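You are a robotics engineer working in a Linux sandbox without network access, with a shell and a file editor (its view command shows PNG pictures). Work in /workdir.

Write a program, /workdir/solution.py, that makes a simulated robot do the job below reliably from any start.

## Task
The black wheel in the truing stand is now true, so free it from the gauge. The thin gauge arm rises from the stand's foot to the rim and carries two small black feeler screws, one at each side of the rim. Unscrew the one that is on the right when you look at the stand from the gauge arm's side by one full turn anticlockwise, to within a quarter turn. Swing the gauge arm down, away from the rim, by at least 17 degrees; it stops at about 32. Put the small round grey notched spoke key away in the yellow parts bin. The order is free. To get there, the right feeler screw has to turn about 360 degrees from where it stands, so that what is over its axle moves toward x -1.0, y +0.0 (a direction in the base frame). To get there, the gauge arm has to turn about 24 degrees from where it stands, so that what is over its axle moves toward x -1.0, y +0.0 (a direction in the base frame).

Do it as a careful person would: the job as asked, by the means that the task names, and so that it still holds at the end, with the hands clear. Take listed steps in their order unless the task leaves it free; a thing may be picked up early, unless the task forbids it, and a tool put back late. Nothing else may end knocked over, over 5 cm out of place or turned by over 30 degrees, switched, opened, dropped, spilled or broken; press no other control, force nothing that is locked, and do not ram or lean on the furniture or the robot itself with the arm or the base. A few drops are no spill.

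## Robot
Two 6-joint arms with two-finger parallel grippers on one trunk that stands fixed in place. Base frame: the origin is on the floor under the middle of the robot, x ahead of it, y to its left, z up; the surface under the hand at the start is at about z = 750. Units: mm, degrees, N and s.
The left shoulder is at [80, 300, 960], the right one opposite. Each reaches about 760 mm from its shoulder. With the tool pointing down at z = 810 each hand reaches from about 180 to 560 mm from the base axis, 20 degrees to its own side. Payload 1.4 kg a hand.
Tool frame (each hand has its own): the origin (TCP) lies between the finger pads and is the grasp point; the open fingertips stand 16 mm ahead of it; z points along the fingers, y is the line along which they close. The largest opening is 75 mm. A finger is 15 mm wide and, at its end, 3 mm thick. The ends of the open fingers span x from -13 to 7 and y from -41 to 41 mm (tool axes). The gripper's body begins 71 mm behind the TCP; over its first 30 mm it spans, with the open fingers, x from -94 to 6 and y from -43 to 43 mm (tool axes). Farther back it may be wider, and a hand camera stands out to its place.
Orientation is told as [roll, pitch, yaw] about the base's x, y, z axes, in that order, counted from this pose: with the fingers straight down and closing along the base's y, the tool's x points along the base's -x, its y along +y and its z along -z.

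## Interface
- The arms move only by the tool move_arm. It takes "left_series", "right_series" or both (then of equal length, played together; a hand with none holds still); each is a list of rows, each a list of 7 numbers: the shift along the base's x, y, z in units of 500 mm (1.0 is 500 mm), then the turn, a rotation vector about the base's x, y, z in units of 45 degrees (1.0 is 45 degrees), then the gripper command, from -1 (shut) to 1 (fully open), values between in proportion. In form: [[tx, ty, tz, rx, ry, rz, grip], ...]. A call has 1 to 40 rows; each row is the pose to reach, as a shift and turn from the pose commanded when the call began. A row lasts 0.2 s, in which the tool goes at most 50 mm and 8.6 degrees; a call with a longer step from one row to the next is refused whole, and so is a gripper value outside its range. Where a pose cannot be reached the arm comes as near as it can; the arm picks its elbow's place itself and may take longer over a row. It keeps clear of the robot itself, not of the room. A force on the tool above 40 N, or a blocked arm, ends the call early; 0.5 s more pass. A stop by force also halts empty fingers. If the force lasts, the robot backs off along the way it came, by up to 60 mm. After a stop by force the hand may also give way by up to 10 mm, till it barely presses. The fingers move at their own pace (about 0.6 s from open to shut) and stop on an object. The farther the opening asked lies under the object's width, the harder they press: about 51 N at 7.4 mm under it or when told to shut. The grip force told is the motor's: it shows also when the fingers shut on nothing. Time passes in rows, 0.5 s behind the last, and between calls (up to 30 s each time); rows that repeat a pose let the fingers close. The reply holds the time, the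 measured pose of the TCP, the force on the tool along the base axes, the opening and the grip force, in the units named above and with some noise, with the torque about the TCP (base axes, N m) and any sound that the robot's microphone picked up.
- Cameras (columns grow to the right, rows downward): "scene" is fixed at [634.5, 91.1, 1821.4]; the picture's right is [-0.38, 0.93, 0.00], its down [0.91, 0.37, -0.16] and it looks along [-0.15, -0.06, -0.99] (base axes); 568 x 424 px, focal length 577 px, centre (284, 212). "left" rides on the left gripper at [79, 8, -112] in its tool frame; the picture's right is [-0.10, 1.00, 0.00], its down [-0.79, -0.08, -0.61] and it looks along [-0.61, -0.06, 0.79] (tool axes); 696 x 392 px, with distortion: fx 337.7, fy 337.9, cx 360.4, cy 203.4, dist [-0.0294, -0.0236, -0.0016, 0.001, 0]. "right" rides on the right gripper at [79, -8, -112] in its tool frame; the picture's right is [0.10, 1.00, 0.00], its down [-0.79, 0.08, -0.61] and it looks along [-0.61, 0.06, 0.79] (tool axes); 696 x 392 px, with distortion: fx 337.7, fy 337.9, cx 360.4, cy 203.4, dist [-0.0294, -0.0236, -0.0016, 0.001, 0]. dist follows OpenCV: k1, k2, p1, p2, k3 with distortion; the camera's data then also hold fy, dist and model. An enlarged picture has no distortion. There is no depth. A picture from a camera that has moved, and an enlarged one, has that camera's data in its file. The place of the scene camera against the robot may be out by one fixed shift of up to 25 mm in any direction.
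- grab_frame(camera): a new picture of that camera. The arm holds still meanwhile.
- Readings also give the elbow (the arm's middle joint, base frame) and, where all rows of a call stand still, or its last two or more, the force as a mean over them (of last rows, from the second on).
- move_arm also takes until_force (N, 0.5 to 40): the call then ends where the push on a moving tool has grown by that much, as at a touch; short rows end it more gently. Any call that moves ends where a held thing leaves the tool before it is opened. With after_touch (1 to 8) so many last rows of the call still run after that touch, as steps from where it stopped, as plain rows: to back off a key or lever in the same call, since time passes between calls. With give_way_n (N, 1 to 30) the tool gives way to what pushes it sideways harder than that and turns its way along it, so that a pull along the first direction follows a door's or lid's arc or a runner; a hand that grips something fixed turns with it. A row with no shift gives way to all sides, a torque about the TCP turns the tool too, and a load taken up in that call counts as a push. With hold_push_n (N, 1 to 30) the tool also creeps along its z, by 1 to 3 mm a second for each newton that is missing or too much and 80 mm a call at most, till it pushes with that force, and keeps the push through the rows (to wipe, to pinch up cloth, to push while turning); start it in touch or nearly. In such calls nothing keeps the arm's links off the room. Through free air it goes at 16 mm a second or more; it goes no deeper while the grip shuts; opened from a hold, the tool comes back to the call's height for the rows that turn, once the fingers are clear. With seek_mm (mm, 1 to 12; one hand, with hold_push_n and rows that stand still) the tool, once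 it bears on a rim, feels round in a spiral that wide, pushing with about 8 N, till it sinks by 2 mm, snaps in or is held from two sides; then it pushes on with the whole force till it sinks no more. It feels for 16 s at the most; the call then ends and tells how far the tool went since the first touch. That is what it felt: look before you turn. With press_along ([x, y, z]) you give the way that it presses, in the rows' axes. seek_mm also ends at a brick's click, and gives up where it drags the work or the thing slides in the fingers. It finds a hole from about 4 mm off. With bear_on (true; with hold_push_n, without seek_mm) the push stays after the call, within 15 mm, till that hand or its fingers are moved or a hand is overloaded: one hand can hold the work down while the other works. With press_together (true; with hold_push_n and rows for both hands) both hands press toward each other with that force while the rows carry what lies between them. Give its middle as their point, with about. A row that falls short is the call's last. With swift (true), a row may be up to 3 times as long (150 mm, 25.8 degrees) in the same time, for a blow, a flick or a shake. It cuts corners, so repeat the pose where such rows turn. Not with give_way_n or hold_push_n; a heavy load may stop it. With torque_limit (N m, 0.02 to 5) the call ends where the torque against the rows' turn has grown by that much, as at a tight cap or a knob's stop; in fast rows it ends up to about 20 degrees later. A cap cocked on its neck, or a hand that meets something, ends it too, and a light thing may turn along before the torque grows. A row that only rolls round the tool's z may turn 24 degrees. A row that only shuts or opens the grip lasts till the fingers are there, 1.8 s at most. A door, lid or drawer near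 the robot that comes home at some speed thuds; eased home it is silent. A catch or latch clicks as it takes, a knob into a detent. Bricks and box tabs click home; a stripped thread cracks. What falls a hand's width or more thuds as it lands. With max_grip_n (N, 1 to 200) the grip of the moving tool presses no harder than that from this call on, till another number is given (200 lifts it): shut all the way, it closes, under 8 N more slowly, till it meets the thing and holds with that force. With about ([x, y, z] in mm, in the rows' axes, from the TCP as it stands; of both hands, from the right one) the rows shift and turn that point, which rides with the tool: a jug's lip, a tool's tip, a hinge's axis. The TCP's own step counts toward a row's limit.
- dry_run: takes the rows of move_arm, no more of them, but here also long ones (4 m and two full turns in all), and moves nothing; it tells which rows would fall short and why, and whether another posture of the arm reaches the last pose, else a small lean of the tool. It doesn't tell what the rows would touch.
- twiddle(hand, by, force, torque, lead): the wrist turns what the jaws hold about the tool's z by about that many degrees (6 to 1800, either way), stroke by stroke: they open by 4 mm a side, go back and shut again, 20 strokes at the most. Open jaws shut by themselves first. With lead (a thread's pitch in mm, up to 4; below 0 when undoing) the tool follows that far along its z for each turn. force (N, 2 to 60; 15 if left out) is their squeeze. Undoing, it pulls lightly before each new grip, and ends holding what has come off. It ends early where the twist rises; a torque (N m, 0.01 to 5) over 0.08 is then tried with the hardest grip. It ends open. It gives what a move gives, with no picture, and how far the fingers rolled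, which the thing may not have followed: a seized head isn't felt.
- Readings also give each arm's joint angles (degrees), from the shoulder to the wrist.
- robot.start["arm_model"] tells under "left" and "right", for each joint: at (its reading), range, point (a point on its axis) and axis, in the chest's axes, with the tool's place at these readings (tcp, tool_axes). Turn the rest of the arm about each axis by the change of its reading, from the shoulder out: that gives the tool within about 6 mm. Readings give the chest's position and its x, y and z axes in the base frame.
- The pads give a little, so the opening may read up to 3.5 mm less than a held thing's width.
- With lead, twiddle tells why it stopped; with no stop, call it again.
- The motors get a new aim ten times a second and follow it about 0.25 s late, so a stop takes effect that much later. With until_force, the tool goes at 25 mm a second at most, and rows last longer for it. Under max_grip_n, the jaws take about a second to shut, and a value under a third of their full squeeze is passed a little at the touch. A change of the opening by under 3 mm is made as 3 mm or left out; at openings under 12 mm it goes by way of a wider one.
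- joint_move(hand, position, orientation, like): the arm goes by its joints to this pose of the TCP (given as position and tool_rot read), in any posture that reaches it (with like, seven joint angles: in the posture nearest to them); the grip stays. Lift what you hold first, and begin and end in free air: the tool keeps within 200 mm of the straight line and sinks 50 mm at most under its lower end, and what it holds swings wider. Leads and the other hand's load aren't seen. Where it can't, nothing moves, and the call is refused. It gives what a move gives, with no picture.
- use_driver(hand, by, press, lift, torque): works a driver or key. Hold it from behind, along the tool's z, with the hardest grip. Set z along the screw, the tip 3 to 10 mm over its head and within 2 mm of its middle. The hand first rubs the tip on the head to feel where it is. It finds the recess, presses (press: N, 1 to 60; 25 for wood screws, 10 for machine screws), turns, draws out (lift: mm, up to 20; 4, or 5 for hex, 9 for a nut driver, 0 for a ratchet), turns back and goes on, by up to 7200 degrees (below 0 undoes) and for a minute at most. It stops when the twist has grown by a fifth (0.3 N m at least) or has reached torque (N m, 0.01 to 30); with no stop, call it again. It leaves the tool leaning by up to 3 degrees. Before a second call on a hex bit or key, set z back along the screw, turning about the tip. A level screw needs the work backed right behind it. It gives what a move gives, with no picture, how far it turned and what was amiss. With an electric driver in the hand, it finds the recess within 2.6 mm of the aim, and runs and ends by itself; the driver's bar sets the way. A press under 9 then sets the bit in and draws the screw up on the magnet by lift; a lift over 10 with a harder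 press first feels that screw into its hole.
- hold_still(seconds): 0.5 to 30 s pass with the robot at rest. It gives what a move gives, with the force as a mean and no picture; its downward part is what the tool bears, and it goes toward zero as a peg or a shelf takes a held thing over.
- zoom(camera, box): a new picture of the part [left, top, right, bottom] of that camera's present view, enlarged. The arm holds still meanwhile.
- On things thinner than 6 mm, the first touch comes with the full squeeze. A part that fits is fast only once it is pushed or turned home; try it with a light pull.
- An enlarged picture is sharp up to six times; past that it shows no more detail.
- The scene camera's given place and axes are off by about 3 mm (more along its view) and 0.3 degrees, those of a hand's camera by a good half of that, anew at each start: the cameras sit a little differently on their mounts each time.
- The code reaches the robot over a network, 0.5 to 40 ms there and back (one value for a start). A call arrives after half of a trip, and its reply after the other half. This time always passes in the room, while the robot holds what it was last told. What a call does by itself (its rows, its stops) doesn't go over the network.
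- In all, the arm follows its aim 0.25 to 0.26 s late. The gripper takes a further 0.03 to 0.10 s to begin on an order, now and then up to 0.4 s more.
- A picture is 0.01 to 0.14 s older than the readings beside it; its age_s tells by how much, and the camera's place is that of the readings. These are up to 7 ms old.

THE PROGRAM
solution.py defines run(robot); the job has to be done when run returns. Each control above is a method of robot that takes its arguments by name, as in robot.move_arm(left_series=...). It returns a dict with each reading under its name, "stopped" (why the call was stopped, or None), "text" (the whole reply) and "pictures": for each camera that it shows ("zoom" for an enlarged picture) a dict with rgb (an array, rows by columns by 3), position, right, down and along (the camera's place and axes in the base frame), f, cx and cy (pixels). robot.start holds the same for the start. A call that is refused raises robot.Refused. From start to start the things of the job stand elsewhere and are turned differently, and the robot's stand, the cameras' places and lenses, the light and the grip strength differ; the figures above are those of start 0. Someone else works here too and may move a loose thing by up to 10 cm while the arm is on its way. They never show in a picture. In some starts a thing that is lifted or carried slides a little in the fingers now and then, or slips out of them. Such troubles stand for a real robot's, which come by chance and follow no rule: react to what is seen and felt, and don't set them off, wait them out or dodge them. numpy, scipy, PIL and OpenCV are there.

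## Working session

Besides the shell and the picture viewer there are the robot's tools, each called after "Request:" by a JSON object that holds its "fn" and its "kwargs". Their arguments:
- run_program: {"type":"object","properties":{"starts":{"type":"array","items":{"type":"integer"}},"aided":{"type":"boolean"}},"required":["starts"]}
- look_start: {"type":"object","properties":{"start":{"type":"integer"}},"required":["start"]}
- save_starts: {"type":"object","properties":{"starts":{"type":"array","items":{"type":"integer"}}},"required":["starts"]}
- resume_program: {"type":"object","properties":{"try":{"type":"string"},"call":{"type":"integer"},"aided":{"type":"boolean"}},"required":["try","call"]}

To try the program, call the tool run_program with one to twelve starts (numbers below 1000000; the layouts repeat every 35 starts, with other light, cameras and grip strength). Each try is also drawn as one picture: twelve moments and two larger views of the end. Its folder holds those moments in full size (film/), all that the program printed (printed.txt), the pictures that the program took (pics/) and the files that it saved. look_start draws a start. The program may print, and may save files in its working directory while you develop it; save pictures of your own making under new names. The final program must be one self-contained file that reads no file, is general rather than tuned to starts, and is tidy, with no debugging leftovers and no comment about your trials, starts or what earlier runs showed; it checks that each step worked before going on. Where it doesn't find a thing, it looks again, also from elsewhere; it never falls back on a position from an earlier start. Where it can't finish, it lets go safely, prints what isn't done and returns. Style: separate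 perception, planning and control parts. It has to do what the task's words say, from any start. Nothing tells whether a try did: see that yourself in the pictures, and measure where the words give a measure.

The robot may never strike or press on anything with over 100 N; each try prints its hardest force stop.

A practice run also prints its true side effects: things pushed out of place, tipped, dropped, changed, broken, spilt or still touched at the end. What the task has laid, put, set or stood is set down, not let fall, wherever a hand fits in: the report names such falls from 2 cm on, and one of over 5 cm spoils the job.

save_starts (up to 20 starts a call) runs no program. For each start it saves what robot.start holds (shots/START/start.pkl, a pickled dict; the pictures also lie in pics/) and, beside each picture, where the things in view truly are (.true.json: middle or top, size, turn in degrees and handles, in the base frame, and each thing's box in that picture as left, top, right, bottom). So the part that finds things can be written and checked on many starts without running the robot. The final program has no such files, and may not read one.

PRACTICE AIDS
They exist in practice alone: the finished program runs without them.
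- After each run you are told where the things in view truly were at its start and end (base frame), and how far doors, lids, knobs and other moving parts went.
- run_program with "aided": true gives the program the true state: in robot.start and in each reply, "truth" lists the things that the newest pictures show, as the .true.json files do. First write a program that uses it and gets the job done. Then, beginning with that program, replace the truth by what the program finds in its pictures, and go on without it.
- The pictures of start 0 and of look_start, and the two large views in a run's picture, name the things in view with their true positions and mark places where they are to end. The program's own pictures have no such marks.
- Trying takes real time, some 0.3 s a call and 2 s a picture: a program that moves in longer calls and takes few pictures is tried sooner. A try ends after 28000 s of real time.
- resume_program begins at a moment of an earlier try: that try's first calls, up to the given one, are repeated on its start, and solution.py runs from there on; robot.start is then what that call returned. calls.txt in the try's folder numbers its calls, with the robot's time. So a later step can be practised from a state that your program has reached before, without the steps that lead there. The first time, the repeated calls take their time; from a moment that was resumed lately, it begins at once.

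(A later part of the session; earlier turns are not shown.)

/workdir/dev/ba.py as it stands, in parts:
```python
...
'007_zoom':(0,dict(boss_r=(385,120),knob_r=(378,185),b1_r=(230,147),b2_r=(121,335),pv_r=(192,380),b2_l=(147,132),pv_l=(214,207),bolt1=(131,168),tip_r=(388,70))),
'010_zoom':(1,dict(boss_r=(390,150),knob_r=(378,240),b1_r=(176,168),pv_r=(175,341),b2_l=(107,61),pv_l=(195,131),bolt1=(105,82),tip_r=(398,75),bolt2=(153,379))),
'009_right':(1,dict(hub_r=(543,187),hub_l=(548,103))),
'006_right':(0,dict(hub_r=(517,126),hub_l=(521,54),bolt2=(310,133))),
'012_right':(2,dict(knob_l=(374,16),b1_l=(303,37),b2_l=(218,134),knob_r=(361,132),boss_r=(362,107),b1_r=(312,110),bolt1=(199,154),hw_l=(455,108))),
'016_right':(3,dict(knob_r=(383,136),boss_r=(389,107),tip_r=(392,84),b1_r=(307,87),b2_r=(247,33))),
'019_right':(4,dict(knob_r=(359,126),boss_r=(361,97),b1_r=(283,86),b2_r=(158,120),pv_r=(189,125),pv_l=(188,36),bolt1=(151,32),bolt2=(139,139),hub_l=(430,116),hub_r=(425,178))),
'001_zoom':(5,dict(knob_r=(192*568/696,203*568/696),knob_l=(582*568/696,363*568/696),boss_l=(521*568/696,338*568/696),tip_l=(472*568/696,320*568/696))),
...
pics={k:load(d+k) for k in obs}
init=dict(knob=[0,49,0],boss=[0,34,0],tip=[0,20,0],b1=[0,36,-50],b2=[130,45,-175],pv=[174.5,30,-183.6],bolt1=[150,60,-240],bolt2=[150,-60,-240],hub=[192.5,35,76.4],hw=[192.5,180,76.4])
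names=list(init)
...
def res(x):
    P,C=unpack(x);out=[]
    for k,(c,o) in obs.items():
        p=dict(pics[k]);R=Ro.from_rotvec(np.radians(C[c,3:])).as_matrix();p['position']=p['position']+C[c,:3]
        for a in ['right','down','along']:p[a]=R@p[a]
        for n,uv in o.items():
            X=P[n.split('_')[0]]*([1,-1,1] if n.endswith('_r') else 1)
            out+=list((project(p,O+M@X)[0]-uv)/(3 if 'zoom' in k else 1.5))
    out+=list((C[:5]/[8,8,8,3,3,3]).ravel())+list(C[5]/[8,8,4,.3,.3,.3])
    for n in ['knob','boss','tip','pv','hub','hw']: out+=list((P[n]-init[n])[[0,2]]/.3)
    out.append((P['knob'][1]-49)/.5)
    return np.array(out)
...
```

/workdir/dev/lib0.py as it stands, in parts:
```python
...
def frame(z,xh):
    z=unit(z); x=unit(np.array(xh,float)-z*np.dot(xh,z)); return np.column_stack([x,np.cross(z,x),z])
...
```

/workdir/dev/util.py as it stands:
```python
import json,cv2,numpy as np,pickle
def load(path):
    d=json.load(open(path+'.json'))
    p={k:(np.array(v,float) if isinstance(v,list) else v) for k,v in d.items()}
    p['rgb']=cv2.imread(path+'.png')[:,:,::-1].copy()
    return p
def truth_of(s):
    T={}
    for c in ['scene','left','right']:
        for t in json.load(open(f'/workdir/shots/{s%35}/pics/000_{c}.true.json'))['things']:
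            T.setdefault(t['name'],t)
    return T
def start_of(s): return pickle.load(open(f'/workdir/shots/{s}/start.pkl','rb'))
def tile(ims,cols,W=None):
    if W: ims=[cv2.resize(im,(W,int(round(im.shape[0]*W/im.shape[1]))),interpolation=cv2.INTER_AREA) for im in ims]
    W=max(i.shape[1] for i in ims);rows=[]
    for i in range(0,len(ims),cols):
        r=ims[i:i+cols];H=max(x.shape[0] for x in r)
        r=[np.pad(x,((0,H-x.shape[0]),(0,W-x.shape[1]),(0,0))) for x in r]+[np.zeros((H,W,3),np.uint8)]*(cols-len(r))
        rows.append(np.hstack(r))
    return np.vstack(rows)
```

View /workdir/dev/t.png

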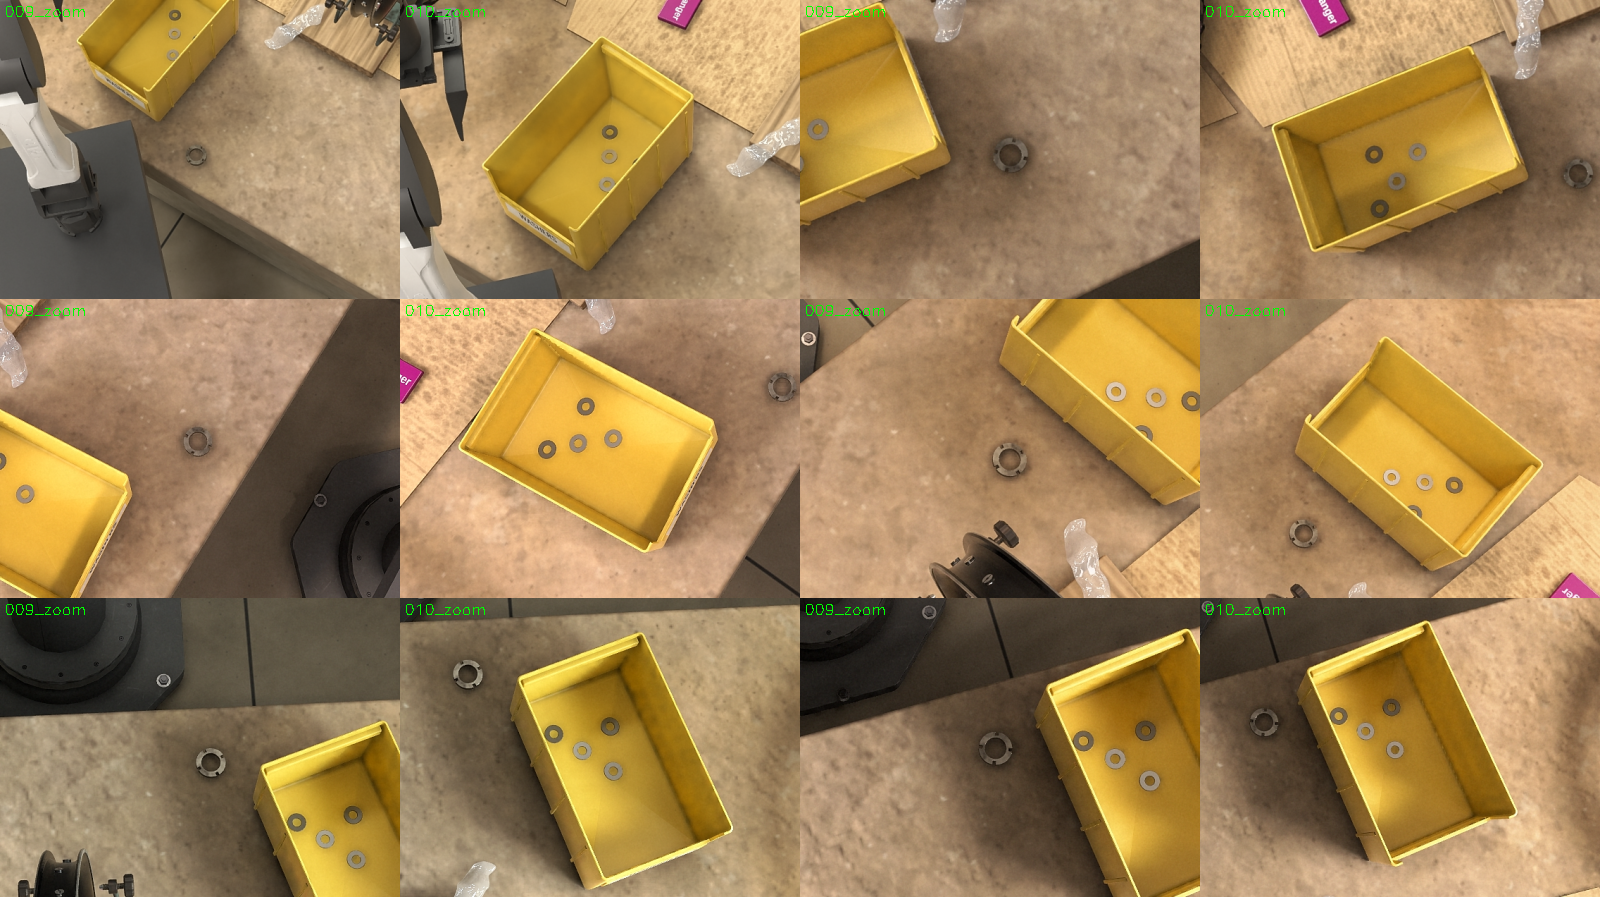

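```bash
cd /workdir/dev; cat > p0_head.py <<'E'
"""Free a trued wheel from its gauge and put the spoke key away.

Parts: geometry helpers, models of the things, perception (outline fits in camera pictures),
planning (arm kinematics and clearances), control (compliant arm motion) and the job itself.
Units are mm and degrees, and everything is in the base frame unless it says otherwise.
"""
from collections import namedtuple
from functools import cached_property
from itertools import product

import cv2
import numpy as np
from scipy.ndimage import map_coordinates, maximum_filter
from scipy.spatial.transform import Rotation


class Trouble(Exception):
    """A step could not be done."""


# ======================================================================================
# Geometry
# ======================================================================================

X, Y, Z = np.eye(3)
TOOL_DOWN = np.diag([-1.0, 1.0, -1.0])


def unit(v):
    return np.asarray(v, float) / np.linalg.norm(v)


def turn(axis, degrees=1.0):
    """Rotation matrix of the rotation vector axis * degrees."""
    return cv2.Rodrigues(np.radians(np.asarray(axis, float) * degrees))[0]


def turn_vector(matrix):
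    return Rotation.from_matrix(matrix).as_rotvec(degrees=True)


def heading(v):
    return np.degrees(np.arctan2(v[1], v[0]))


class Pose(namedtuple("Pose", "position axes")):
    """A rigid frame; the columns of axes are its x, y and z."""

    def to_base(self, points):
        return self.position + np.asarray(points, float) @ self.axes.T

    def to_local(self, points):
        return (np.asarray(points, float) - self.position) @ self.axes

    def shifted(self, shift):
        return Pose(self.position + shift, self.axes)

    def backed(self, distance):
        return self.shifted(-distance * self.axes[:, 2])

    def turned(self, centre, rotation):
        return Pose(centre + rotation @ (self.position - centre), rotation @ self.axes)

    def toward(self, other, part):
        rotation = turn(turn_vector(other.axes @ self.axes.T), part)
        return Pose(self.position + part * (other.position - self.position), rotation @ self.axes)

    def gap(self, other):
        """Distance and angle to another pose."""
        return (np.linalg.norm(other.position - self.position),
                np.linalg.norm(turn_vector(other.axes @ self.axes.T)))


class Shape:
    """A body made of convex pieces, each given by its corners."""

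    def __init__(self, pieces):
        ends = np.cumsum([len(piece) for piece in pieces])
        self.corners = np.vstack(pieces).astype(float)
        self.spans = list(zip(np.r_[0, ends[:-1]], ends))


def block(xs, ys, zs):
    return np.array(list(product(xs, ys, zs)), float)


def lathe(profile, count=24):
    """Points of a (radius, y) profile swept round the y axis, as [angle, point, xyz]."""
    radius, y = np.array(profile, float).T
    angle = np.linspace(0, 2 * np.pi, count, endpoint=False)[:, None]
    return np.stack(np.broadcast_arrays(radius * np.cos(angle), y, radius * np.sin(angle)), axis=-1)


def round_piece(profile):
    return lathe(profile).reshape(-1, 3)


def ring_pieces(profile, count):
    sections = lathe(profile, count)
    return list(np.concatenate([sections, np.roll(sections, 1, axis=0)], axis=1))


def rod_piece(start, end, radius):
    along = unit(end - start)
    across = unit(np.cross(along, Y))
    circle = lathe([(radius, 0)], 12)[:, 0] @ np.array([across, along, np.cross(across, along)])
    return np.vstack([start + circle, end + circle])


E
cat > p1_models.py <<'E'
# ======================================================================================
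# Models of the things
# ======================================================================================

TABLE_Z = 750.0

# The stand's frame: origin on the gauge arm's hinge, y along the hinge to the left, x toward the wheel's far side.
HINGE_HEIGHT = 89.0
STAND_LEAN = 2.9
SCREW_AXIS = np.array([-174.5, 0.0, 183.6])
WHEEL_CENTRE = np.array([18.0, 0.0, 260.0])
KNOB_OFFSET = 49.7
KNOB_DIAMETER = 22.0
KNOB_PROFILE = [(9.8, 45.4), (11.0, 46.6), (11.0, 52.9), (9.8, 54.1)]
BOSS_PROFILE = [(6.6, 30.6), (6.6, 38.1)]
STEM_PROFILE = [(2.8, 23.9), (2.8, 46.0)]
ROD_BENDS = np.array([[-174.5, 34.3, 183.6], [-176.0, 35.5, 140.0], [-75.0, 42.0, 15.0], [0.0, 38.0, 0.0]])
ROD_RADIUS = 2.3
RIM_PROFILE = np.array([(210, 16), (208, 16), (196, 9), (196, -1), (199, -1), (210, 14)], float)
RIM_RADIUS = 203.0

KEY_RADIUS, KEY_BORE, KEY_HEIGHT = 17.5, 11.3, 7.0

# The bin's frame: origin in the middle of its underside, y along it from the low front to the back.
BIN_HALF_WIDTH, BIN_HALF_LENGTH, BIN_HEIGHT, BIN_FRONT_HEIGHT, BIN_FLOOR = 73.0, 115.0, 125.0, 85.0, 4.0


def gauge_pieces(side):
    pieces = [round_piece(profile) + SCREW_AXIS for profile in (KNOB_PROFILE, BOSS_PROFILE, STEM_PROFILE)]
    pieces += [rod_piece(a, b, ROD_RADIUS) for a, b in zip(ROD_BENDS, ROD_BENDS[1:])]
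    return [piece * [1, side, 1] for piece in pieces]


def rim_pieces():
    return [piece + WHEEL_CENTRE for side in (-1, 1) for piece in ring_pieces(RIM_PROFILE * [1, side], 72)]


def hand_pieces(width):
    """The fingers and the gripper's body, in the tool frame."""
    def finger(side):
        sections = [block(xs, side * (width / 2 + np.array(ys)), [z])
                    for xs, ys, z in (((-6, 7), (0, 3), 16), ((-75, 7), (2, 31), -64))]
        return np.vstack(sections)
    reach = max(45, width / 2 + 31)
    return [finger(-1), finger(1), block((-94, 7), (-reach, reach), (-100, -62))]


class Stand(namedtuple("Stand", "pose swing")):
    """The truing stand with its wheel; swing is how far the gauge arm is down from the rim."""

    GAUGE = gauge_pieces(-1) + gauge_pieces(1)
    shape = Shape(GAUGE + rim_pieces())
    SCREW_PIECES, GAUGE_PIECES = [0, 1, 2, 6, 7, 8], list(range(len(GAUGE)))

    @classmethod
    def upright(cls, screw_xy, yaw):
        axes = turn(Z, yaw) @ turn(X, STAND_LEAN)
        return cls(Pose(np.r_[screw_xy - (axes @ SCREW_AXIS)[:2], TABLE_Z + HINGE_HEIGHT], axes), 0.0)

    @property
    def gauge(self):
        return Pose(self.pose.position, self.pose.axes @ turn(-Y, self.swing))

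    @property
    def axis(self):
        return self.pose.axes[:, 1]

    @property
    def knob(self):
        """Middle of the right feeler screw's knob."""
        return self.gauge.to_base(SCREW_AXIS - KNOB_OFFSET * Y)

    anchor = knob

    def corners(self):
        split = self.shape.spans[len(self.GAUGE)][0]
        return np.vstack([self.gauge.to_base(self.shape.corners[:split]),
                          self.pose.to_base(self.shape.corners[split:])])

    def adjusted(self, change):
        """The stand shifted and turned about the knob; the last entry swings the stand under the gauge arm."""
        pose = self.pose.turned(self.pose.position, turn(self.axis, change[6]))
        pose = pose.turned(self.knob, turn(change[3:6])).shifted(change[:3])
        return Stand(pose, self.swing + change[6])


class Loose(namedtuple("Loose", "pose")):
    """A rigid thing whose frame has its origin in the middle of its underside."""

    @classmethod
    def at(cls, xy, yaw=0.0, z=TABLE_Z):
        return cls(Pose(np.r_[xy[:2], z], turn(Z, yaw)))

    @property
    def anchor(self):
        return self.pose.position

    def corners(self):
        return self.pose.to_base(self.shape.corners)

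    def adjusted(self, change):
        return type(self)(self.pose.turned(self.anchor, turn(change[3:6])).shifted(change[:3]))


class Key(Loose):
    shape = Shape([piece[:, [0, 2, 1]] for piece in
                   ring_pieces(list(product((KEY_BORE, KEY_RADIUS), (0, KEY_HEIGHT))), 24)])


class Bin(Loose):
    shape = Shape([np.vstack([
        block((-BIN_HALF_WIDTH, BIN_HALF_WIDTH), (-BIN_HALF_LENGTH, BIN_HALF_LENGTH), (0, BIN_FRONT_HEIGHT)),
        block((-BIN_HALF_WIDTH, BIN_HALF_WIDTH), (12 - BIN_HALF_LENGTH, BIN_HALF_LENGTH), (BIN_HEIGHT,))])])


E
cat > p2_vision.py <<'E'
# ======================================================================================
# Perception
# ======================================================================================

class View:
    """A picture with its pinhole camera; hand is (tool pose, opening) if the camera rides on a hand."""

    def __init__(self, picture, hand=None):
        left, _, right = np.linalg.svd(np.column_stack([picture[name] for name in ("right", "down", "along")]))
        self.pose = Pose(np.array(picture["position"], float), left @ right)
        self.focal = picture["f"]
        self.centre = np.array([picture["cx"], picture["cy"]]) - 0.5
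        self.rgb = np.asarray(picture["rgb"], np.float32)
        self.size = np.array(self.rgb.shape[1::-1])
        self.hidden = np.zeros(self.rgb.shape[:2], np.uint8)
        if hand:
            self.hide([hand[0].to_base(piece) for piece in hand_pieces(hand[1])])

    def hide(self, pieces):
        for piece in pieces:
            hull = cv2.convexHull(np.round(np.clip(self.project(piece), -3e4, 3e4)).astype(np.int32))
            cv2.fillConvexPoly(self.hidden, hull, 1)
            cv2.polylines(self.hidden, [hull], True, 1, int(np.ceil(3 * self.scale(piece.mean(axis=0)))))

    def project(self, points):
        local = self.pose.to_local(points)
        return self.centre + self.focal * local[..., :2] / np.maximum(local[..., 2:], 1)

    def ray(self, pixels):
        offsets = (np.asarray(pixels, float) - self.centre) / self.focal
        return offsets @ self.pose.axes[:, :2].T + self.pose.axes[:, 2]

    def at_height(self, pixels, z):
        ray = self.ray(pixels)
        return self.pose.position + ray * (z - self.pose.position[2]) / np.minimum(ray[..., 2:], -1e-3)

    def scale(self, point):
        """Pixels per mm at a point."""
        return self.focal / max(self.pose.to_local(point)[2], 40)

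    def contains(self, pixels, margin=0):
        return np.all((pixels >= margin) & (pixels <= self.size - 1 - margin), axis=-1)

    def nearest(self, image, pixels):
        at = np.clip(np.round(pixels), 0, self.size - 1).astype(int)
        return image[at[..., 1], at[..., 0]]

    def shows(self, points):
        pixels = self.project(points)
        return self.contains(pixels) & (self.nearest(self.hidden, pixels) == 0)

    def log_colours(self, blur):
        return np.log(cv2.GaussianBlur(self.rgb, (0, 0), blur) + 12).transpose(2, 0, 1)

    # Cues: images that are high on a thing and lower around it, whatever the exposure.
    @cached_property
    def dark(self):
        return -self.log_colours(0.8).mean(axis=0)

    @cached_property
    def grey(self):
        red, _, blue = self.log_colours(1.2)
        return 3 * (blue - red)

    @cached_property
    def yellow(self):
        red, green, blue = self.log_colours(0.8)
        return 2 * (green - blue) - 2 * np.abs(red - green)


Outline = namedtuple("Outline", "first second part piece pixels normals")
Found = namedtuple("Found", "thing score")


def outline_of(view, thing, spacing):
    """Evenly spaced points on the visible silhouette of a thing, each a part of the way between two corners."""
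    corners = thing.corners()
    pixels = view.project(corners)
    depth = view.pose.to_local(corners)[:, 2]
    covered = view.hidden.copy()
    edges = [np.zeros((0, 3), int)]
    for piece, (a, b) in enumerate(thing.shape.spans):
        own = pixels[a:b]
        if depth[a:b].min() < 20 or (own.max(axis=0) < 0).any() or (own.min(axis=0) > view.size).any():
            continue
        hull = a + cv2.convexHull(own.astype(np.float32), returnPoints=False)[:, 0]
        cv2.fillConvexPoly(covered, np.round(8 * pixels[hull]).astype(np.int32), 1, shift=3)
        edges.append(np.column_stack([hull, np.roll(hull, -1), np.full(len(hull), piece)]))
    edges = np.vstack(edges)
    sides = pixels[edges[:, 1]] - pixels[edges[:, 0]]
    lengths = np.linalg.norm(sides, axis=1)
    stations = np.arange(spacing / 2, lengths.sum() - 1e-6, spacing)
    index = np.searchsorted(np.cumsum(lengths), stations)
    part = 1 - (np.cumsum(lengths)[index] - stations) / lengths[index]
    first, second, piece = edges[index].T
    points = pixels[first] + part[:, None] * sides[index]
    normals = sides[index, ::-1] * [1, -1] / lengths[index, None]
    part = part * depth[first] / (part * depth[first] + (1 - part) * depth[second])
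    keep = view.contains(points, 4) & (view.nearest(view.hidden, points) == 0)
    for distance in (2, 4):
        keep &= view.nearest(covered, points + distance * normals) == 0
    return Outline(first[keep], second[keep], part[keep, None], piece[keep], points[keep], normals[keep])


def find_edges(image, outline, reach):
    """For each outline point: the offset along its normal to the best falling edge, and that edge's weight."""
    span = 1 + int(reach / 8)
    steps = np.arange(-reach - span - 1, reach + span + 2)
    at = outline.pixels[:, None] + steps[:, None] * outline.normals[:, None]
    profile = map_coordinates(image, [at[..., 1], at[..., 0]], order=1, mode="nearest")
    fall = profile[:, :-2 * span] - profile[:, 2 * span:]
    before, here, after = fall[:, :-2], fall[:, 1:-1], fall[:, 2:]
    offsets = steps[span + 1:-span - 1]
    merit = np.sqrt(np.clip(here, 0, 0.6)) * (here >= before) * (here >= after) * np.exp(-(offsets / reach) ** 2)
    best = np.arange(len(merit)), merit.argmax(axis=1)
    bend = np.minimum(before[best] - 2 * here[best] + after[best], -1e-6)
    offset = offsets[best[1]] + np.clip((before[best] - after[best]) / (2 * bend), -0.5, 0.5)
    return offset, np.clip(here[best] / 0.15, 0, 1) * (merit[best] > 0)


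def agreement(views, cue, thing, pieces=None, tolerance=0.5):
    """The share of the thing's outline that lies on an edge in the pictures."""
    hits = []
    for view in views:
        outline = outline_of(view, thing, 3)
        allowed = max(1.3, tolerance * view.scale(thing.anchor))
        offset, weight = find_edges(getattr(view, cue), outline, int(2 * allowed) + 2)
        hit = weight * (np.abs(offset) < allowed)
        hits.append(hit if pieces is None else hit[np.isin(outline.piece, pieces)])
    hits = np.concatenate(hits)
    return hits.sum() / max(len(hits), 25)


def fit_outline(views, cue, prior, spread, reaches, start=None):
    """Adjust a thing till its outline lies on the pictures' edges.

    spread is the prior's uncertainty in each entry of the adjustment; reaches tells, for each round,
    how far in mm an edge is sought.
    """
    spread = np.asarray(spread, float)
    change = np.zeros(len(spread)) if start is None else np.array(start, float)
    for reach_mm in reaches:
        thing = prior.adjusted(change)
        nudged = np.array([prior.adjusted(change + step).corners() for step in 0.01 * np.eye(len(spread))])
        matrix, vector = np.diag(spread ** -2), -change * spread ** -2
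        for view in views:
            outline = outline_of(view, thing, 4)
            reach = int(np.clip(reach_mm * view.scale(thing.anchor), 2, 40))
            offset, weight = find_edges(getattr(view, cue), outline, reach)
            weight *= 0.25 / (1 + (3 * offset / reach) ** 2) / max(1, reach / 4) ** 2
            points = nudged[:, outline.first] * (1 - outline.part) + nudged[:, outline.second] * outline.part
            slopes = ((view.project(points) - outline.pixels) * outline.normals).sum(axis=-1) / 0.01
            matrix += (slopes * weight) @ slopes.T
            vector += (slopes * weight) @ offset
        change += np.linalg.solve(matrix, vector)
    return prior.adjusted(change)


def peaks(score, count, apart):
    """Indices of the highest local maxima of an array."""
    tops = np.argwhere((score == maximum_filter(score, apart, mode="nearest")) & (score > 0))
    return tops[np.argsort(-score[tuple(tops.T)])[:count]]


def likely_adjustments(view, cue, thing, size, radius, count):
    """Turns of the thing about the camera, and changes of its distance, that bring its outline near edges."""
    blur = float(np.clip(view.scale(thing.anchor), 1.5, 6))
    image = cv2.GaussianBlur(getattr(view, cue), (0, 0), blur)
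    slope = np.stack(np.gradient(image)[::-1], axis=-1) * blur
    slope /= np.linalg.norm(slope, axis=-1, keepdims=True) + 0.04
    slope[view.hidden > 0] = 0
    slope[[0, -1]] = slope[:, [0, -1]] = 0
    line = np.arange(-radius, radius + 1, blur)
    shifts = np.stack(np.meshgrid(line, line), axis=-1)
    ray = thing.anchor - view.pose.position
    pixel = view.project(thing.anchor)
    found = []
    for farther in (-0.08, 0.0, 0.08):
        change = np.r_[farther * ray, np.zeros(size - 3)]
        outline = outline_of(view, thing.adjusted(change), 4)
        weights = 1 / (1 + (np.linalg.norm(outline.pixels - pixel, axis=1) / (40 * view.scale(thing.anchor))) ** 2)
        chosen = slice(None, None, 1 + len(weights) // 400)
        slopes = view.nearest(slope, shifts[:, :, None] + outline.pixels[chosen])
        score = -(slopes * outline.normals[chosen]).sum(axis=-1) @ weights[chosen] / max(weights[chosen].sum(), 1)
        for row, column in peaks(score, count, 7):
            aside = unit(view.ray(pixel + shifts[row, column]))
            moved = change.copy()
            moved[:3] = (1 + farther) * np.linalg.norm(ray) * aside - ray
            moved[3:6] = np.degrees(np.cross(unit(ray), aside))
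            found.append((score[row, column], moved))
    return [moved for _, moved in sorted(found, key=lambda entry: -entry[0])[:count]]


def stand_guesses(view, count):
    """Places and headings of the stand, gauge arm up, at which the rim and knobs fall on thin dark things."""
    level = Stand.upright(np.zeros(2), 0.0)
    scale = view.scale(view.at_height(view.size / 2, level.knob[2])) if view.ray(view.size / 2)[2] < -0.7 else 1.0

    def thin(width):
        disc = cv2.getStructuringElement(cv2.MORPH_ELLIPSE, (2 * int(width * scale / 2) + 1,) * 2)
        image = np.clip(cv2.morphologyEx(view.dark, cv2.MORPH_TOPHAT, disc) / 0.7, 0, 1) - 0.45
        image[view.hidden > 0] = 0
        image[[0, -1]] = image[:, [0, -1]] = 0
        return image

    band = thin(75)
    rim = level.pose.to_base(lathe([(RIM_RADIUS, 0)], 60)[:, 0] + WHEEL_CENTRE)
    knobs = level.pose.to_base([SCREW_AXIS + offset * Y for offset in (-50, -34, 34, 50)])
    beside = np.vstack([knobs[[0, 3]] + shift for shift in (-26 * X, 26 * X)] + [knobs[[0, 3]] + [-22 * Y, 22 * Y]])
    flanks = np.vstack([rim[rim[:, 2] > 1100] + offset * level.axis for offset in (-32, 32)])
    points = np.vstack([rim, knobs, beside, flanks])
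    weights = np.r_[np.ones(len(rim)), [5, 3, 3, 5], np.full(len(beside), -1.5), np.full(len(flanks), -0.4)]
    xs, ys, yaws = np.arange(100, 900, 8.0), np.arange(-900, 900, 8.0), np.arange(-120, 121, 4.0)
    grid = np.stack(np.meshgrid(xs, ys, [0.0], indexing="ij"), axis=-1)[:, :, 0]
    likely = view.nearest(band, view.project(grid + level.knob[2] * Z)) > 0
    score = np.zeros((len(xs), len(ys), len(yaws)))
    for index, yaw in enumerate(yaws):
        pixels = view.project(grid[likely][:, None] + points @ turn(Z, yaw).T)
        score[likely, index] = view.nearest(band, pixels) @ weights
    return [Stand.upright(np.array([xs[i], ys[j]]), yaws[k]) for i, j, k in peaks(score, count, 9)]


def fit_stand(views, prior, shift, angle, swing):
    """The stand near a prior that is off by about shift (mm), angle and swing (degrees)."""
    spread = [shift] * 3 + [angle] * 3 + [swing]
    wide = views[0]
    radius = shift * wide.scale(prior.anchor) + np.radians(angle) * wide.focal
    fits = [fit_outline([wide], "dark", prior, spread, (7, 5, 4, 3, 2, 1.5), start)
            for start in likely_adjustments(wide, "dark", prior, 7, radius, 3)]
    if not fits:
        return Found(prior, 0.0)
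    best = max(fits, key=lambda fit: stand_score([wide], fit))
    best = fit_outline(views, "dark", best, spread, (3, 2, 1.5, 1, 0.7, 0.5))
    return Found(best, stand_score(views, best))


def stand_score(views, stand):
    return (agreement(views, "dark", stand, Stand.SCREW_PIECES) + agreement(views, "dark", stand)) / 2


E
cat > devlib.py <<'E'
import sys,os,time,glob
sys.path.insert(0,'/workdir/dev')
from util import *
for f in sorted(glob.glob('/workdir/dev/p[0-9]_*.py')): exec(compile(open(f).read(),f,'exec'))
np.set_printoptions(precision=1,suppress=True,linewidth=170)
def draw(view,thing,col=(0,255,0),im=None):
    if im is None:
        im=np.clip(view.rgb[:,:,::-1],0,255).astype(np.uint8).copy(); im[view.hidden>0]=im[view.hidden>0]//2+np.array([60,0,0],np.uint8)
    for u in outline_of(view,thing,4).pixels: cv2.circle(im,tuple(np.round(u*8).astype(int)),5,col,-1,cv2.LINE_AA,3)
    return im
def true_stand(s):
    T=truth_of(s);a=np.array(T['right feeler screw']['axis']);yaw=round(np.degrees(np.arctan2(-a[0],a[1]))/5)*5
    mid=(np.array(T['right feeler screw']['handles'][0])+T['left feeler screw']['handles'][0])/2
    return Stand.upright(mid[:2],yaw)
CAM={'left':(np.array([79,8,-112.]),np.array([[-.1,1,0],[-.79,-.08,-.61],[-.61,-.06,.79]]).T),'right':(np.array([79,-8,-112.]),np.array([[.1,1,0],[-.79,.08,-.61],[-.61,.06,.79]]).T)}
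def tool_of(pic,h):
    v=View(pic);u,_,vt=np.linalg.svd(CAM[h][1]);R=v.pose.axes@(u@vt).T
    return Pose(v.pose.position-R@CAM[h][0],R)
E
cat > t_stand.py <<'E'
from devlib import *
for s in range(35):
    v=View(start_of(s)['pictures']['scene']);t0=time.time();ts=true_stand(s)
    G=stand_guesses(v,5);t1=time.time()
    F=[fit_outline([v],'dark',g,[15,15,10,.4,.4,4,.3],(14,10,8,6,4,3)) for g in G]
    sc=[stand_score([v],f) for f in F];b=int(np.argmax(sc))
    print(s,b,np.round(np.array(sc)*100).astype(int),'guess',G[0].knob-ts.knob,'fit',F[b].knob-ts.knob,round(heading(F[b].pose.axes[:,0]),1),'%.1f %.1f'%(t1-t0,time.time()-t1))
E
python3 t_stand.py
```

```text
0 0 [54 29 22 22 25] guess [11.4  4.5  0. ] fit [10.1  7.1 -1.7] 5.8 0.6 0.2
1 4 [29 27 25 32 34] guess [ 20.5 -18.    0. ] fit [221.7  -0.9   0.6] -3.5 0.6 0.2
2 1 [34 41 40 31 33] guess [104.5 141.    0. ] fit [ 5.   4.7 -1.8] 54.8 1.0 0.2
3 0 [72 13 28 22 25] guess [11.4  6.5  0. ] fit [13.2  9.1  1.5] 5.3 0.5 0.2
4 0 [66 22 27 15 36] guess [ -3.5 -10.    0. ] fit [ -3.3 -10.5  -8.9] -0.2 0.7 0.1
5 0 [71 17 28 28 29] guess [-6.  -3.9  0. ] fit [-4.8 -7.1  1.8] 4.7 0.6 0.2
6 0 [72 28 28 33 33] guess [-3.5 -8.   0. ] fit [ -6.7 -13.2  -4.4] 0.0 0.8 0.2
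7 0 [62 36 34 41 42] guess [14.5 -4.   0. ] fit [12.7 -6.9 -0.6] 0.3 1.0 0.2
8 0 [69 24 17 23 24] guess [8.  8.1 0. ] fit [7.8 8.4 2.3] 2.4 0.6 0.2
9 0 [59 28 28 20 21] guess [-3.5 -2.   0. ] fit [-4.2 -6.9  4.3] -0.3 0.7 0.2
10 0 [61 32 26 30 32] guess [14.5  8.   0. ] fit [16.5 -0.3 -4.6] -0.2 1.0 0.2
11 0 [55 20 25 24 28] guess [16.   6.1  0. ] fit [15.   5.   3.9] 2.6 0.6 0.2
12 0 [43 31 30 27 34] guess [ -7.  -11.9   0. ] fit [ -2.8 -12.8  -1.3] -2.7 0.6 0.2
13 0 [58 27 21 28 27] guess [  4.5 -12.    0. ] fit [  3.2 -13.4   0.4] 0.4 1.0 0.2
14 0 [77 26 31 31 23] guess [12.5 -8.   0. ] fit [17.9 -9.1 -7.9] -0.1 0.9 0.1
15 4 [23 27 21 30 36] guess [ 22.  -23.9   0. ] fit [122.3  17.1  -0.8] -23.2 0.7 0.2
16 1 [16 31 26 21 24] guess [  2.  -27.9   0. ] fit [115.9 -27.9  -1.8] 29.2 0.5 0.2
17 0 [60 23 30 29 27] guess [  2.5 -10.    0. ] fit [  3.1 -15.6   4. ] 0.1 0.9 0.2
18 3 [25 22 30 33 30] guess [ -6.  -23.9   0. ] fit [221.8  44.1  -2.1] -20.6 1.1 0.2
19 1 [13 68 28 17 17] guess [-216.6  313.1    0. ] fit [-5.3 10.4 -1.8] -0.5 0.5 0.2
20 0 [87 17 29 34 43] guess [11.  -1.9  0. ] fit [13.6 -0.6  3. ] -0.4 0.7 0.2
21 0 [68 26 27 39 31] guess [-7.5 -2.   0. ] fit [-7.1  0.7 -0.9] 0.3 1.0 0.2
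22 0 [68 27 22 28 24] guess [20.5  4.   0. ] fit [20.   9.  -1.2] -0.1 0.9 0.2
23 0 [43 33 24 28 31] guess [ 7.  -9.9  0. ] fit [ 6.8 -8.4 -2.8] -3.1 0.5 0.1
24 0 [72 26 37 30 31] guess [12.5 -8.   0. ] fit [  9.1 -13.3   0.5] -0.3 0.7 0.2
25 0 [59 29 33 24 17] guess [ 4.5 14.   0. ] fit [ 7.9  8.1 -5.5] 0.1 1.0 0.2
26 0 [66 25 33 26 20] guess [12.5  4.   0. ] fit [10.4  2.6  1. ] -0.3 0.9 0.2
27 0 [57 22 31 32 28] guess [ 12.5 -12.    0. ] fit [ 12.3 -15.9   0.6] -0.1 0.9 0.2
28 0 [41 31 17 26 16] guess [ 9.  -1.9  0. ] fit [6.  2.6 4. ] -4.9 0.5 0.2
29 0 [60 21 29 29 23] guess [ 6.5 -2.   0. ] fit [11.7 -6.5 -3.9] 0.2 1.0 0.2
30 4 [23 25 31 33 42] guess [ -1.5 -10.    0. ] fit [197.6  41.8  -3.4] -15.9 1.0 0.2
31 0 [65 27 31 29 25] guess [ 8.  -9.9  0. ] fit [ 4.3 -6.  -1.5] 2.6 0.6 0.2
32 0 [75 39 27 40 23] guess [ 6.5 -2.   0. ] fit [10.7 -7.  -9. ] 0.1 1.0 0.2
33 1 [29 31 26 21 28] guess [-3.  -9.9  0. ] fit [ 40.7 -12.5  -0.4] -1.3 0.7 0.2
34 0 [85 40 31 25 23] guess [ 6.5 -8.   0. ] fit [ 14.2 -12.8  -6.5] -0.0 1.2 0.2
```

```bash
cd /workdir/dev; cat > geo2.py <<'E'
from devlib import *
groups=[]
for s in [2,4,7,20,22,31]:
    d=f'/workdir/runs/007_start{s}/pics/';fs=sorted(f[:-4] for f in glob.glob(d+'*.png') if '/000_' not in f)
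    ts=true_stand(s);h='left' if s==2 else 'right'
    groups.append(([View(load(fs[1])),View(load(fs[2])),View(load(fs[0]))],ts,[15,15,10,.5,.5,.5]))
    for k in (5,7,9):
        ps=[load(fs[k]),load(fs[k+1])]
        groups.append(([View(p,(tool_of(p,h),75)) for p in ps],ts,[15,15,15,4,4,4]))
fits=[]
for views,ts,sp in groups:
    t0=time.time();f=fit_stand(views,ts,20,sp[3]*1.5,.05);fits.append(f.thing)
    print(round(f.score,2),f.thing.knob-ts.knob,turn_vector(f.thing.pose.axes@ts.pose.axes.T),round(time.time()-t0,1),end=' | ')
print()
G=dict(kr=11,k0=45.4,k1=54.1,kc=1.2,br=6.6,b0=30.6,b1=38.1,sr=2.8,s0=23.9,rr=2.3,p0y=34.3,p1x=-176,p1y=35.5,p1z=140,p2x=-75,p2y=42,p2z=15,p3y=38,Ro=210,w=16,Ri=196,wi=9,Rm=205,wm=15,cx=18,cy=0,cz=260,Rw=199,wyaw=0,wlean=0)
keys=list(G)
def setup(g):
    global KNOB_PROFILE,BOSS_PROFILE,STEM_PROFILE,ROD_BENDS,ROD_RADIUS,RIM_PROFILE,WHEEL_CENTRE
    g=dict(zip(keys,g))
    KNOB_PROFILE=[(g['kr']-g['kc'],g['k0']),(g['kr'],g['k0']+g['kc']),(g['kr'],g['k1']-g['kc']),(g['kr']-g['kc'],g['k1'])]
    BOSS_PROFILE=[(g['br'],g['b0']),(g['br'],g['b1'])];STEM_PROFILE=[(g['sr'],g['s0']),(g['sr'],46)]
    ROD_BENDS=np.array([[-174.5,g['p0y'],183.6],[g['p1x'],g['p1y'],g['p1z']],[g['p2x'],g['p2y'],g['p2z']],[0,g['p3y'],0]]);ROD_RADIUS=g['rr']
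    RIM_PROFILE=np.array([(g['Ro'],g['w']),(g['Rm'],g['wm']),(g['Ri'],g['wi']),(g['Ri'],-1),(g['Rw'],-1),(g['Ro'],g['w']-2)]);WHEEL_CENTRE=np.array([g['cx'],g['cy'],g['cz']])
    R=turn([g['wlean'],0,g['wyaw']])
    return Shape(gauge_pieces(-1)+gauge_pieces(1)+[(p-WHEEL_CENTRE)@R.T+WHEEL_CENTRE for p in rim_pieces()])
g=np.array(list(G.values()),float);g0=g.copy();ng=len(g);sg=np.full(ng,4.)
for k,v in dict(cx=.3,cz=.3,wyaw=.3,wlean=.3,p2x=15,p2z=15).items(): sg[keys.index(k)]=v
for it,reach in enumerate([4,4,3,3,3,2,2,2,1.5,1.5,1,1,1,.7,.7,.7]):
    shp=setup(g);dS=[setup(g+.01*e) for e in np.eye(ng)];Stand.shape=shp
    n=ng+6*len(groups);A=np.zeros((n,n));b=np.zeros(n);A[:ng,:ng]=np.diag(sg**-2);b[:ng]=-(g-g0)/sg**2
    for i,((views,ts,sp),f) in enumerate(zip(groups,fits)):
        idx=np.r_[:ng,ng+6*i:ng+6*i+6];sp=np.array(sp)
        A[idx[ng:],idx[ng:]]+=sp**-2.;b[idx[ng:]]-=np.r_[f.knob-ts.knob,turn_vector(f.pose.axes@ts.pose.axes.T)]/sp**2
        N=np.array([f.pose.to_base(S.corners) for S in dS]+[f.adjusted(.01*e).corners() for e in np.eye(7)[:6]])
        for v in views:
            o=outline_of(v,f,4);r=int(np.clip(reach*v.scale(f.knob)*1.5,2,30));off,w=find_edges(v.dark,o,r);w=w*.05/(1+(3*off/r)**2)
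            J=((v.project(N[:,o.first]*(1-o.part)+N[:,o.second]*o.part)-o.pixels)*o.normals).sum(-1)/.01
            A[np.ix_(idx,idx)]+=(J*w)@J.T;b[idx]+=(J*w)@off
    dx=np.linalg.solve(A,b);g+=dx[:ng];fits=[f.adjusted(np.r_[dx[ng+6*i:ng+6*i+6],0]) for i,f in enumerate(fits)]
    if it in (5,10):
        Stand.shape=setup(g)
        for i,(views,ts,sp) in enumerate(groups):
            f=fit_stand(views,ts,20,sp[3]*1.5,.05)
            if f.score>stand_score(views,fits[i])+.03: fits[i]=f.thing
Stand.shape=setup(g)
print({k:round(v,2) for k,v in zip(keys,g.tolist())})
for (views,ts,sp),f in zip(groups,fits): print(round(stand_score(views,f),2),f.knob-ts.knob,turn_vector(f.pose.axes@ts.pose.axes.T))
cv2.imwrite('t.png',tile([draw(groups[i][0][j],fits[i]) for i,j in [(1,0),(2,0),(5,0),(6,0),(7,1),(9,1),(8,0),(12,0),(20,0)]],3,520))
E
python3 geo2.py
```

```text
0.77 [-7.7 -7.7  0.5] [ 0.2 -0.5 -0.2] 0.4 | 0.35 [ 7.5 -0.9  0.9] [-0.7 -1.   0.6] 0.4 | 0.47 [12.4  7.4 -2.2] [ 0.6 -1.5  1.7] 0.5 | 0.57 [-2.6  6.5  8.1] [-1.7 -3.9  3.1] 0.5 | 0.64 [ -0.  -13.4 -24.4] [-0.1  1.   0. ] 0.4 | 0.63 [ 11.4  11.7 -13.3] [-1.4 -0.2  0.7] 0.4 | 0.67 [ 8.2  9.8 -9.8] [-1.5 -0.2  1.2] 0.5 | 0.62 [ 8.2  7.7 -5.8] [-2.  -0.1  0.2] 0.6 | 0.76 [13.8 -8.5 -6. ] [-0.3  0.2  0.3] 0.3 | 0.67 [1.2 6.4 8.5] [ 0.  -1.3  0.2] 0.4 | 0.74 [2.8 8.1 6.8] [ 0.8 -0.9  0. ] 0.5 | 0.59 [1.2 6.7 9.9] [ 2.1 -1.5  1.8] 0.6 | 0.8 [13.1 -0.6 -3.7] [-0.4  0.7 -0.2] 0.4 | 0.43 [-8.4 -2.6 16.5] [ 1.8 -1.5 -0.1] 0.4 | 0.56 [-8.6 -1.3 14.4] [ 2.5 -1.   0.2] 0.5 | 0.52 [-11.9  -1.5  11.2] [ 1.7 -1.2  1.4] 0.6 | 0.74 [18.1  8.9 -0.9] [-0.3  0.3 -0. ] 0.4 | 0.57 [ 0.  15.9  2.3] [ 1.  -2.5  1.2] 0.4 | 0.6 [-5.4  9.5  4.9] [-0.  -3.7  1.2] 0.5 | 0.61 [ 0.9 11.2  5. ] [-0.7 -3.3  1.7] 0.6 | 0.79 [ 0.5 -6.3 -0.1] [-0.4  1.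   0.2] 0.4 | 0.38 [ 21.5   6.1 -10.7] [-1.3 -0.7 -1.2] 0.4 | 0.65 [ 9.7  9.5 -1.9] [-0.6 -2.7 -0.3] 0.5 | 0.55 [12.9 11.1  5.3] [ 0.5 -2.7  0.2] 0.6 | 
{'kr': 11.05, 'k0': 45.45, 'k1': 54.15, 'kc': 1.25, 'br': 6.65, 'b0': 30.65, 'b1': 38.15, 'sr': 2.85, 's0': 23.95, 'rr': 2.35, 'p0y': 34.35, 'p1x': -175.95, 'p1y': 35.55, 'p1z': 140.05, 'p2x': -74.3, 'p2y': 42.05, 'p2z': 15.7, 'p3y': 38.05, 'Ro': 210.05, 'w': 16.05, 'Ri': 196.05, 'wi': 9.05, 'Rm': 205.05, 'wm': 15.05, 'cx': 18.0, 'cy': -0.88, 'cz': 260.0, 'Rw': 199.05, 'wyaw': -0.47, 'wlean': -1.32}
0.74 [ -4.2  -0.5 -11. ] [0.6 0.3 0.4]
0.33 [ 6.5 -2.8  1.6] [-0.3 -0.9  0.5]
0.54 [6.4 5.3 2.4] [-0.3 -4.3  4.1]
0.61 [-6.2  5.1  8.4] [-2.1 -4.8  3.9]
0.63 [-5.7 -9.4 -5.2] [0.8 0.5 0.4]
0.73 [  7.2   8.  -11.2] [-0.5 -0.9  1.4]
0.71 [ 5.9  8.4 -8.6] [-0.6 -0.8  1.7]
0.63 [ 9.2  7.6 -5.9] [-0.8 -0.1  0.7]
0.78 [12.  -6.  -0.2] [0.2 0.6 0.8]
0.71 [2.8 7.6 7.7] [ 1.2 -1.3  0.6]
0.68 [3.3 8.  6.9] [ 1.9 -1.   0.5]
0.67 [ 0.8  6.5 10. ] [ 2.2 -0.4  0.6]
0.78 [13.2 -0.3 -5.8] [0.9 0.4 0.1]
0.69 [-2.3  0.4 14. ] [4.1 0.4 0.6]
0.53 [-9.6 -2.  14.3] [ 3.8 -0.9  0.8]
0.5 [-14.7  -2.8  10.5] [ 3.4 -0.4  2.3]
0.7 [18.7  9.1  0.3] [0.9 0.2 0.2]
0.77 [-3.8 12.9  4.5] [-1.2 -4.5  2.3]
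0.74 [-3.4 10.3  4.3] [-0.5 -4.3  2.3]
0.7 [-3.2  9.5  5. ] [-1.  -3.4  0.8]
0.68 [ 0.3 -5.8  4.8] [0.8 0.6 0.4]
0.72 [13.9  4.5 -6.4] [-1.3 -1.8 -1.2]
0.67 [12.5 10.6 -3.2] [-0.5 -2.5  0.3]
0.56 [17.7 13.4  5.4] [ 0.5 -2.   0.6]
```

View /workdir/dev/t.png

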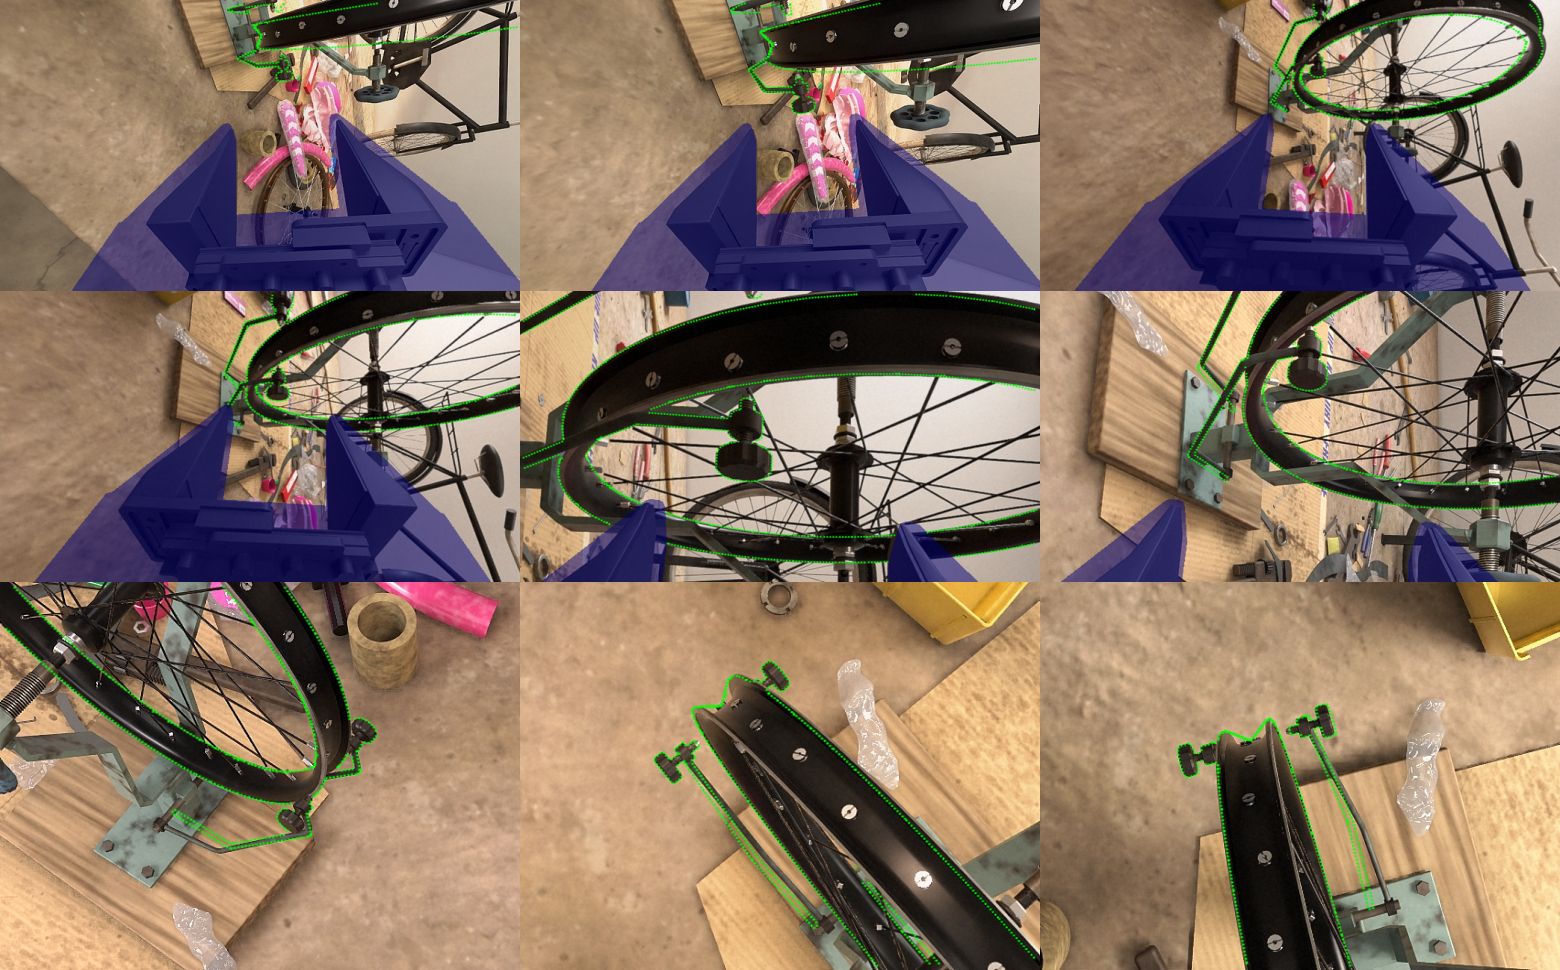

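```bash
cd /workdir/dev; python3 - <<'E'
s=open('ba.py').read()
s=s.replace("init=dict(knob","init=dict(b1L=[0,36,-50],b2L=[110,58,-175],pvL=[174.5,58,-183.6],knob").replace("b2_l","b2L").replace("pv_l","pvL").replace("b1_l","b1L").replace("'pv','hub'","'pv','pvL','hub'").replace(",bolt2=(153,379)","").replace(",bolt2=(310,133)","").replace(",bolt2=(139,139)","")
open('ba2.py','w').write(s)
E
python3 ba2.py
```

```text
{'b1L': array([  5.3,  42.3, -48. ]), 'b2L': array([ 109.3,   57. , -171.9]), 'pvL': array([ 174.4,   61.2, -183.7]), 'knob': array([ 0. , 49.6,  0. ]), 'boss': array([-0. , 34.1, -0. ]), 'tip': array([-0.1, 21.9, -0. ]), 'b1': array([ -1.5,  34. , -42.4]), 'b2': array([ 113.6,   28.1, -175.4]), 'pv': array([ 174.6,   23.8, -183.5]), 'bolt1': array([ 185.5,   94.3, -248.4]), 'bolt2': array([  70.1,  139.2, -310.7]), 'hub': array([192.5,  39.4,  76.4]), 'hw': array([192.5, 163. ,  76.4])}
[[ 3.7 -4.  -2.1 -0.   1.9 -0.9]
 [ 7.9  1.  -3.8 -0.3  2.1 -0.8]
 [ 6.   3.1 -0.1  0.1  2.9 -1.2]
 [ 8.2  0.  -4.2 -1.2  2.6 -1. ]
 [ 2.9  5.6 -1.8  0.3  2.1 -2.2]
 [-1.5 -6.  -1.2 -0.1  0.  -0.1]]
17.589919795008353 2.1137321959701145
```

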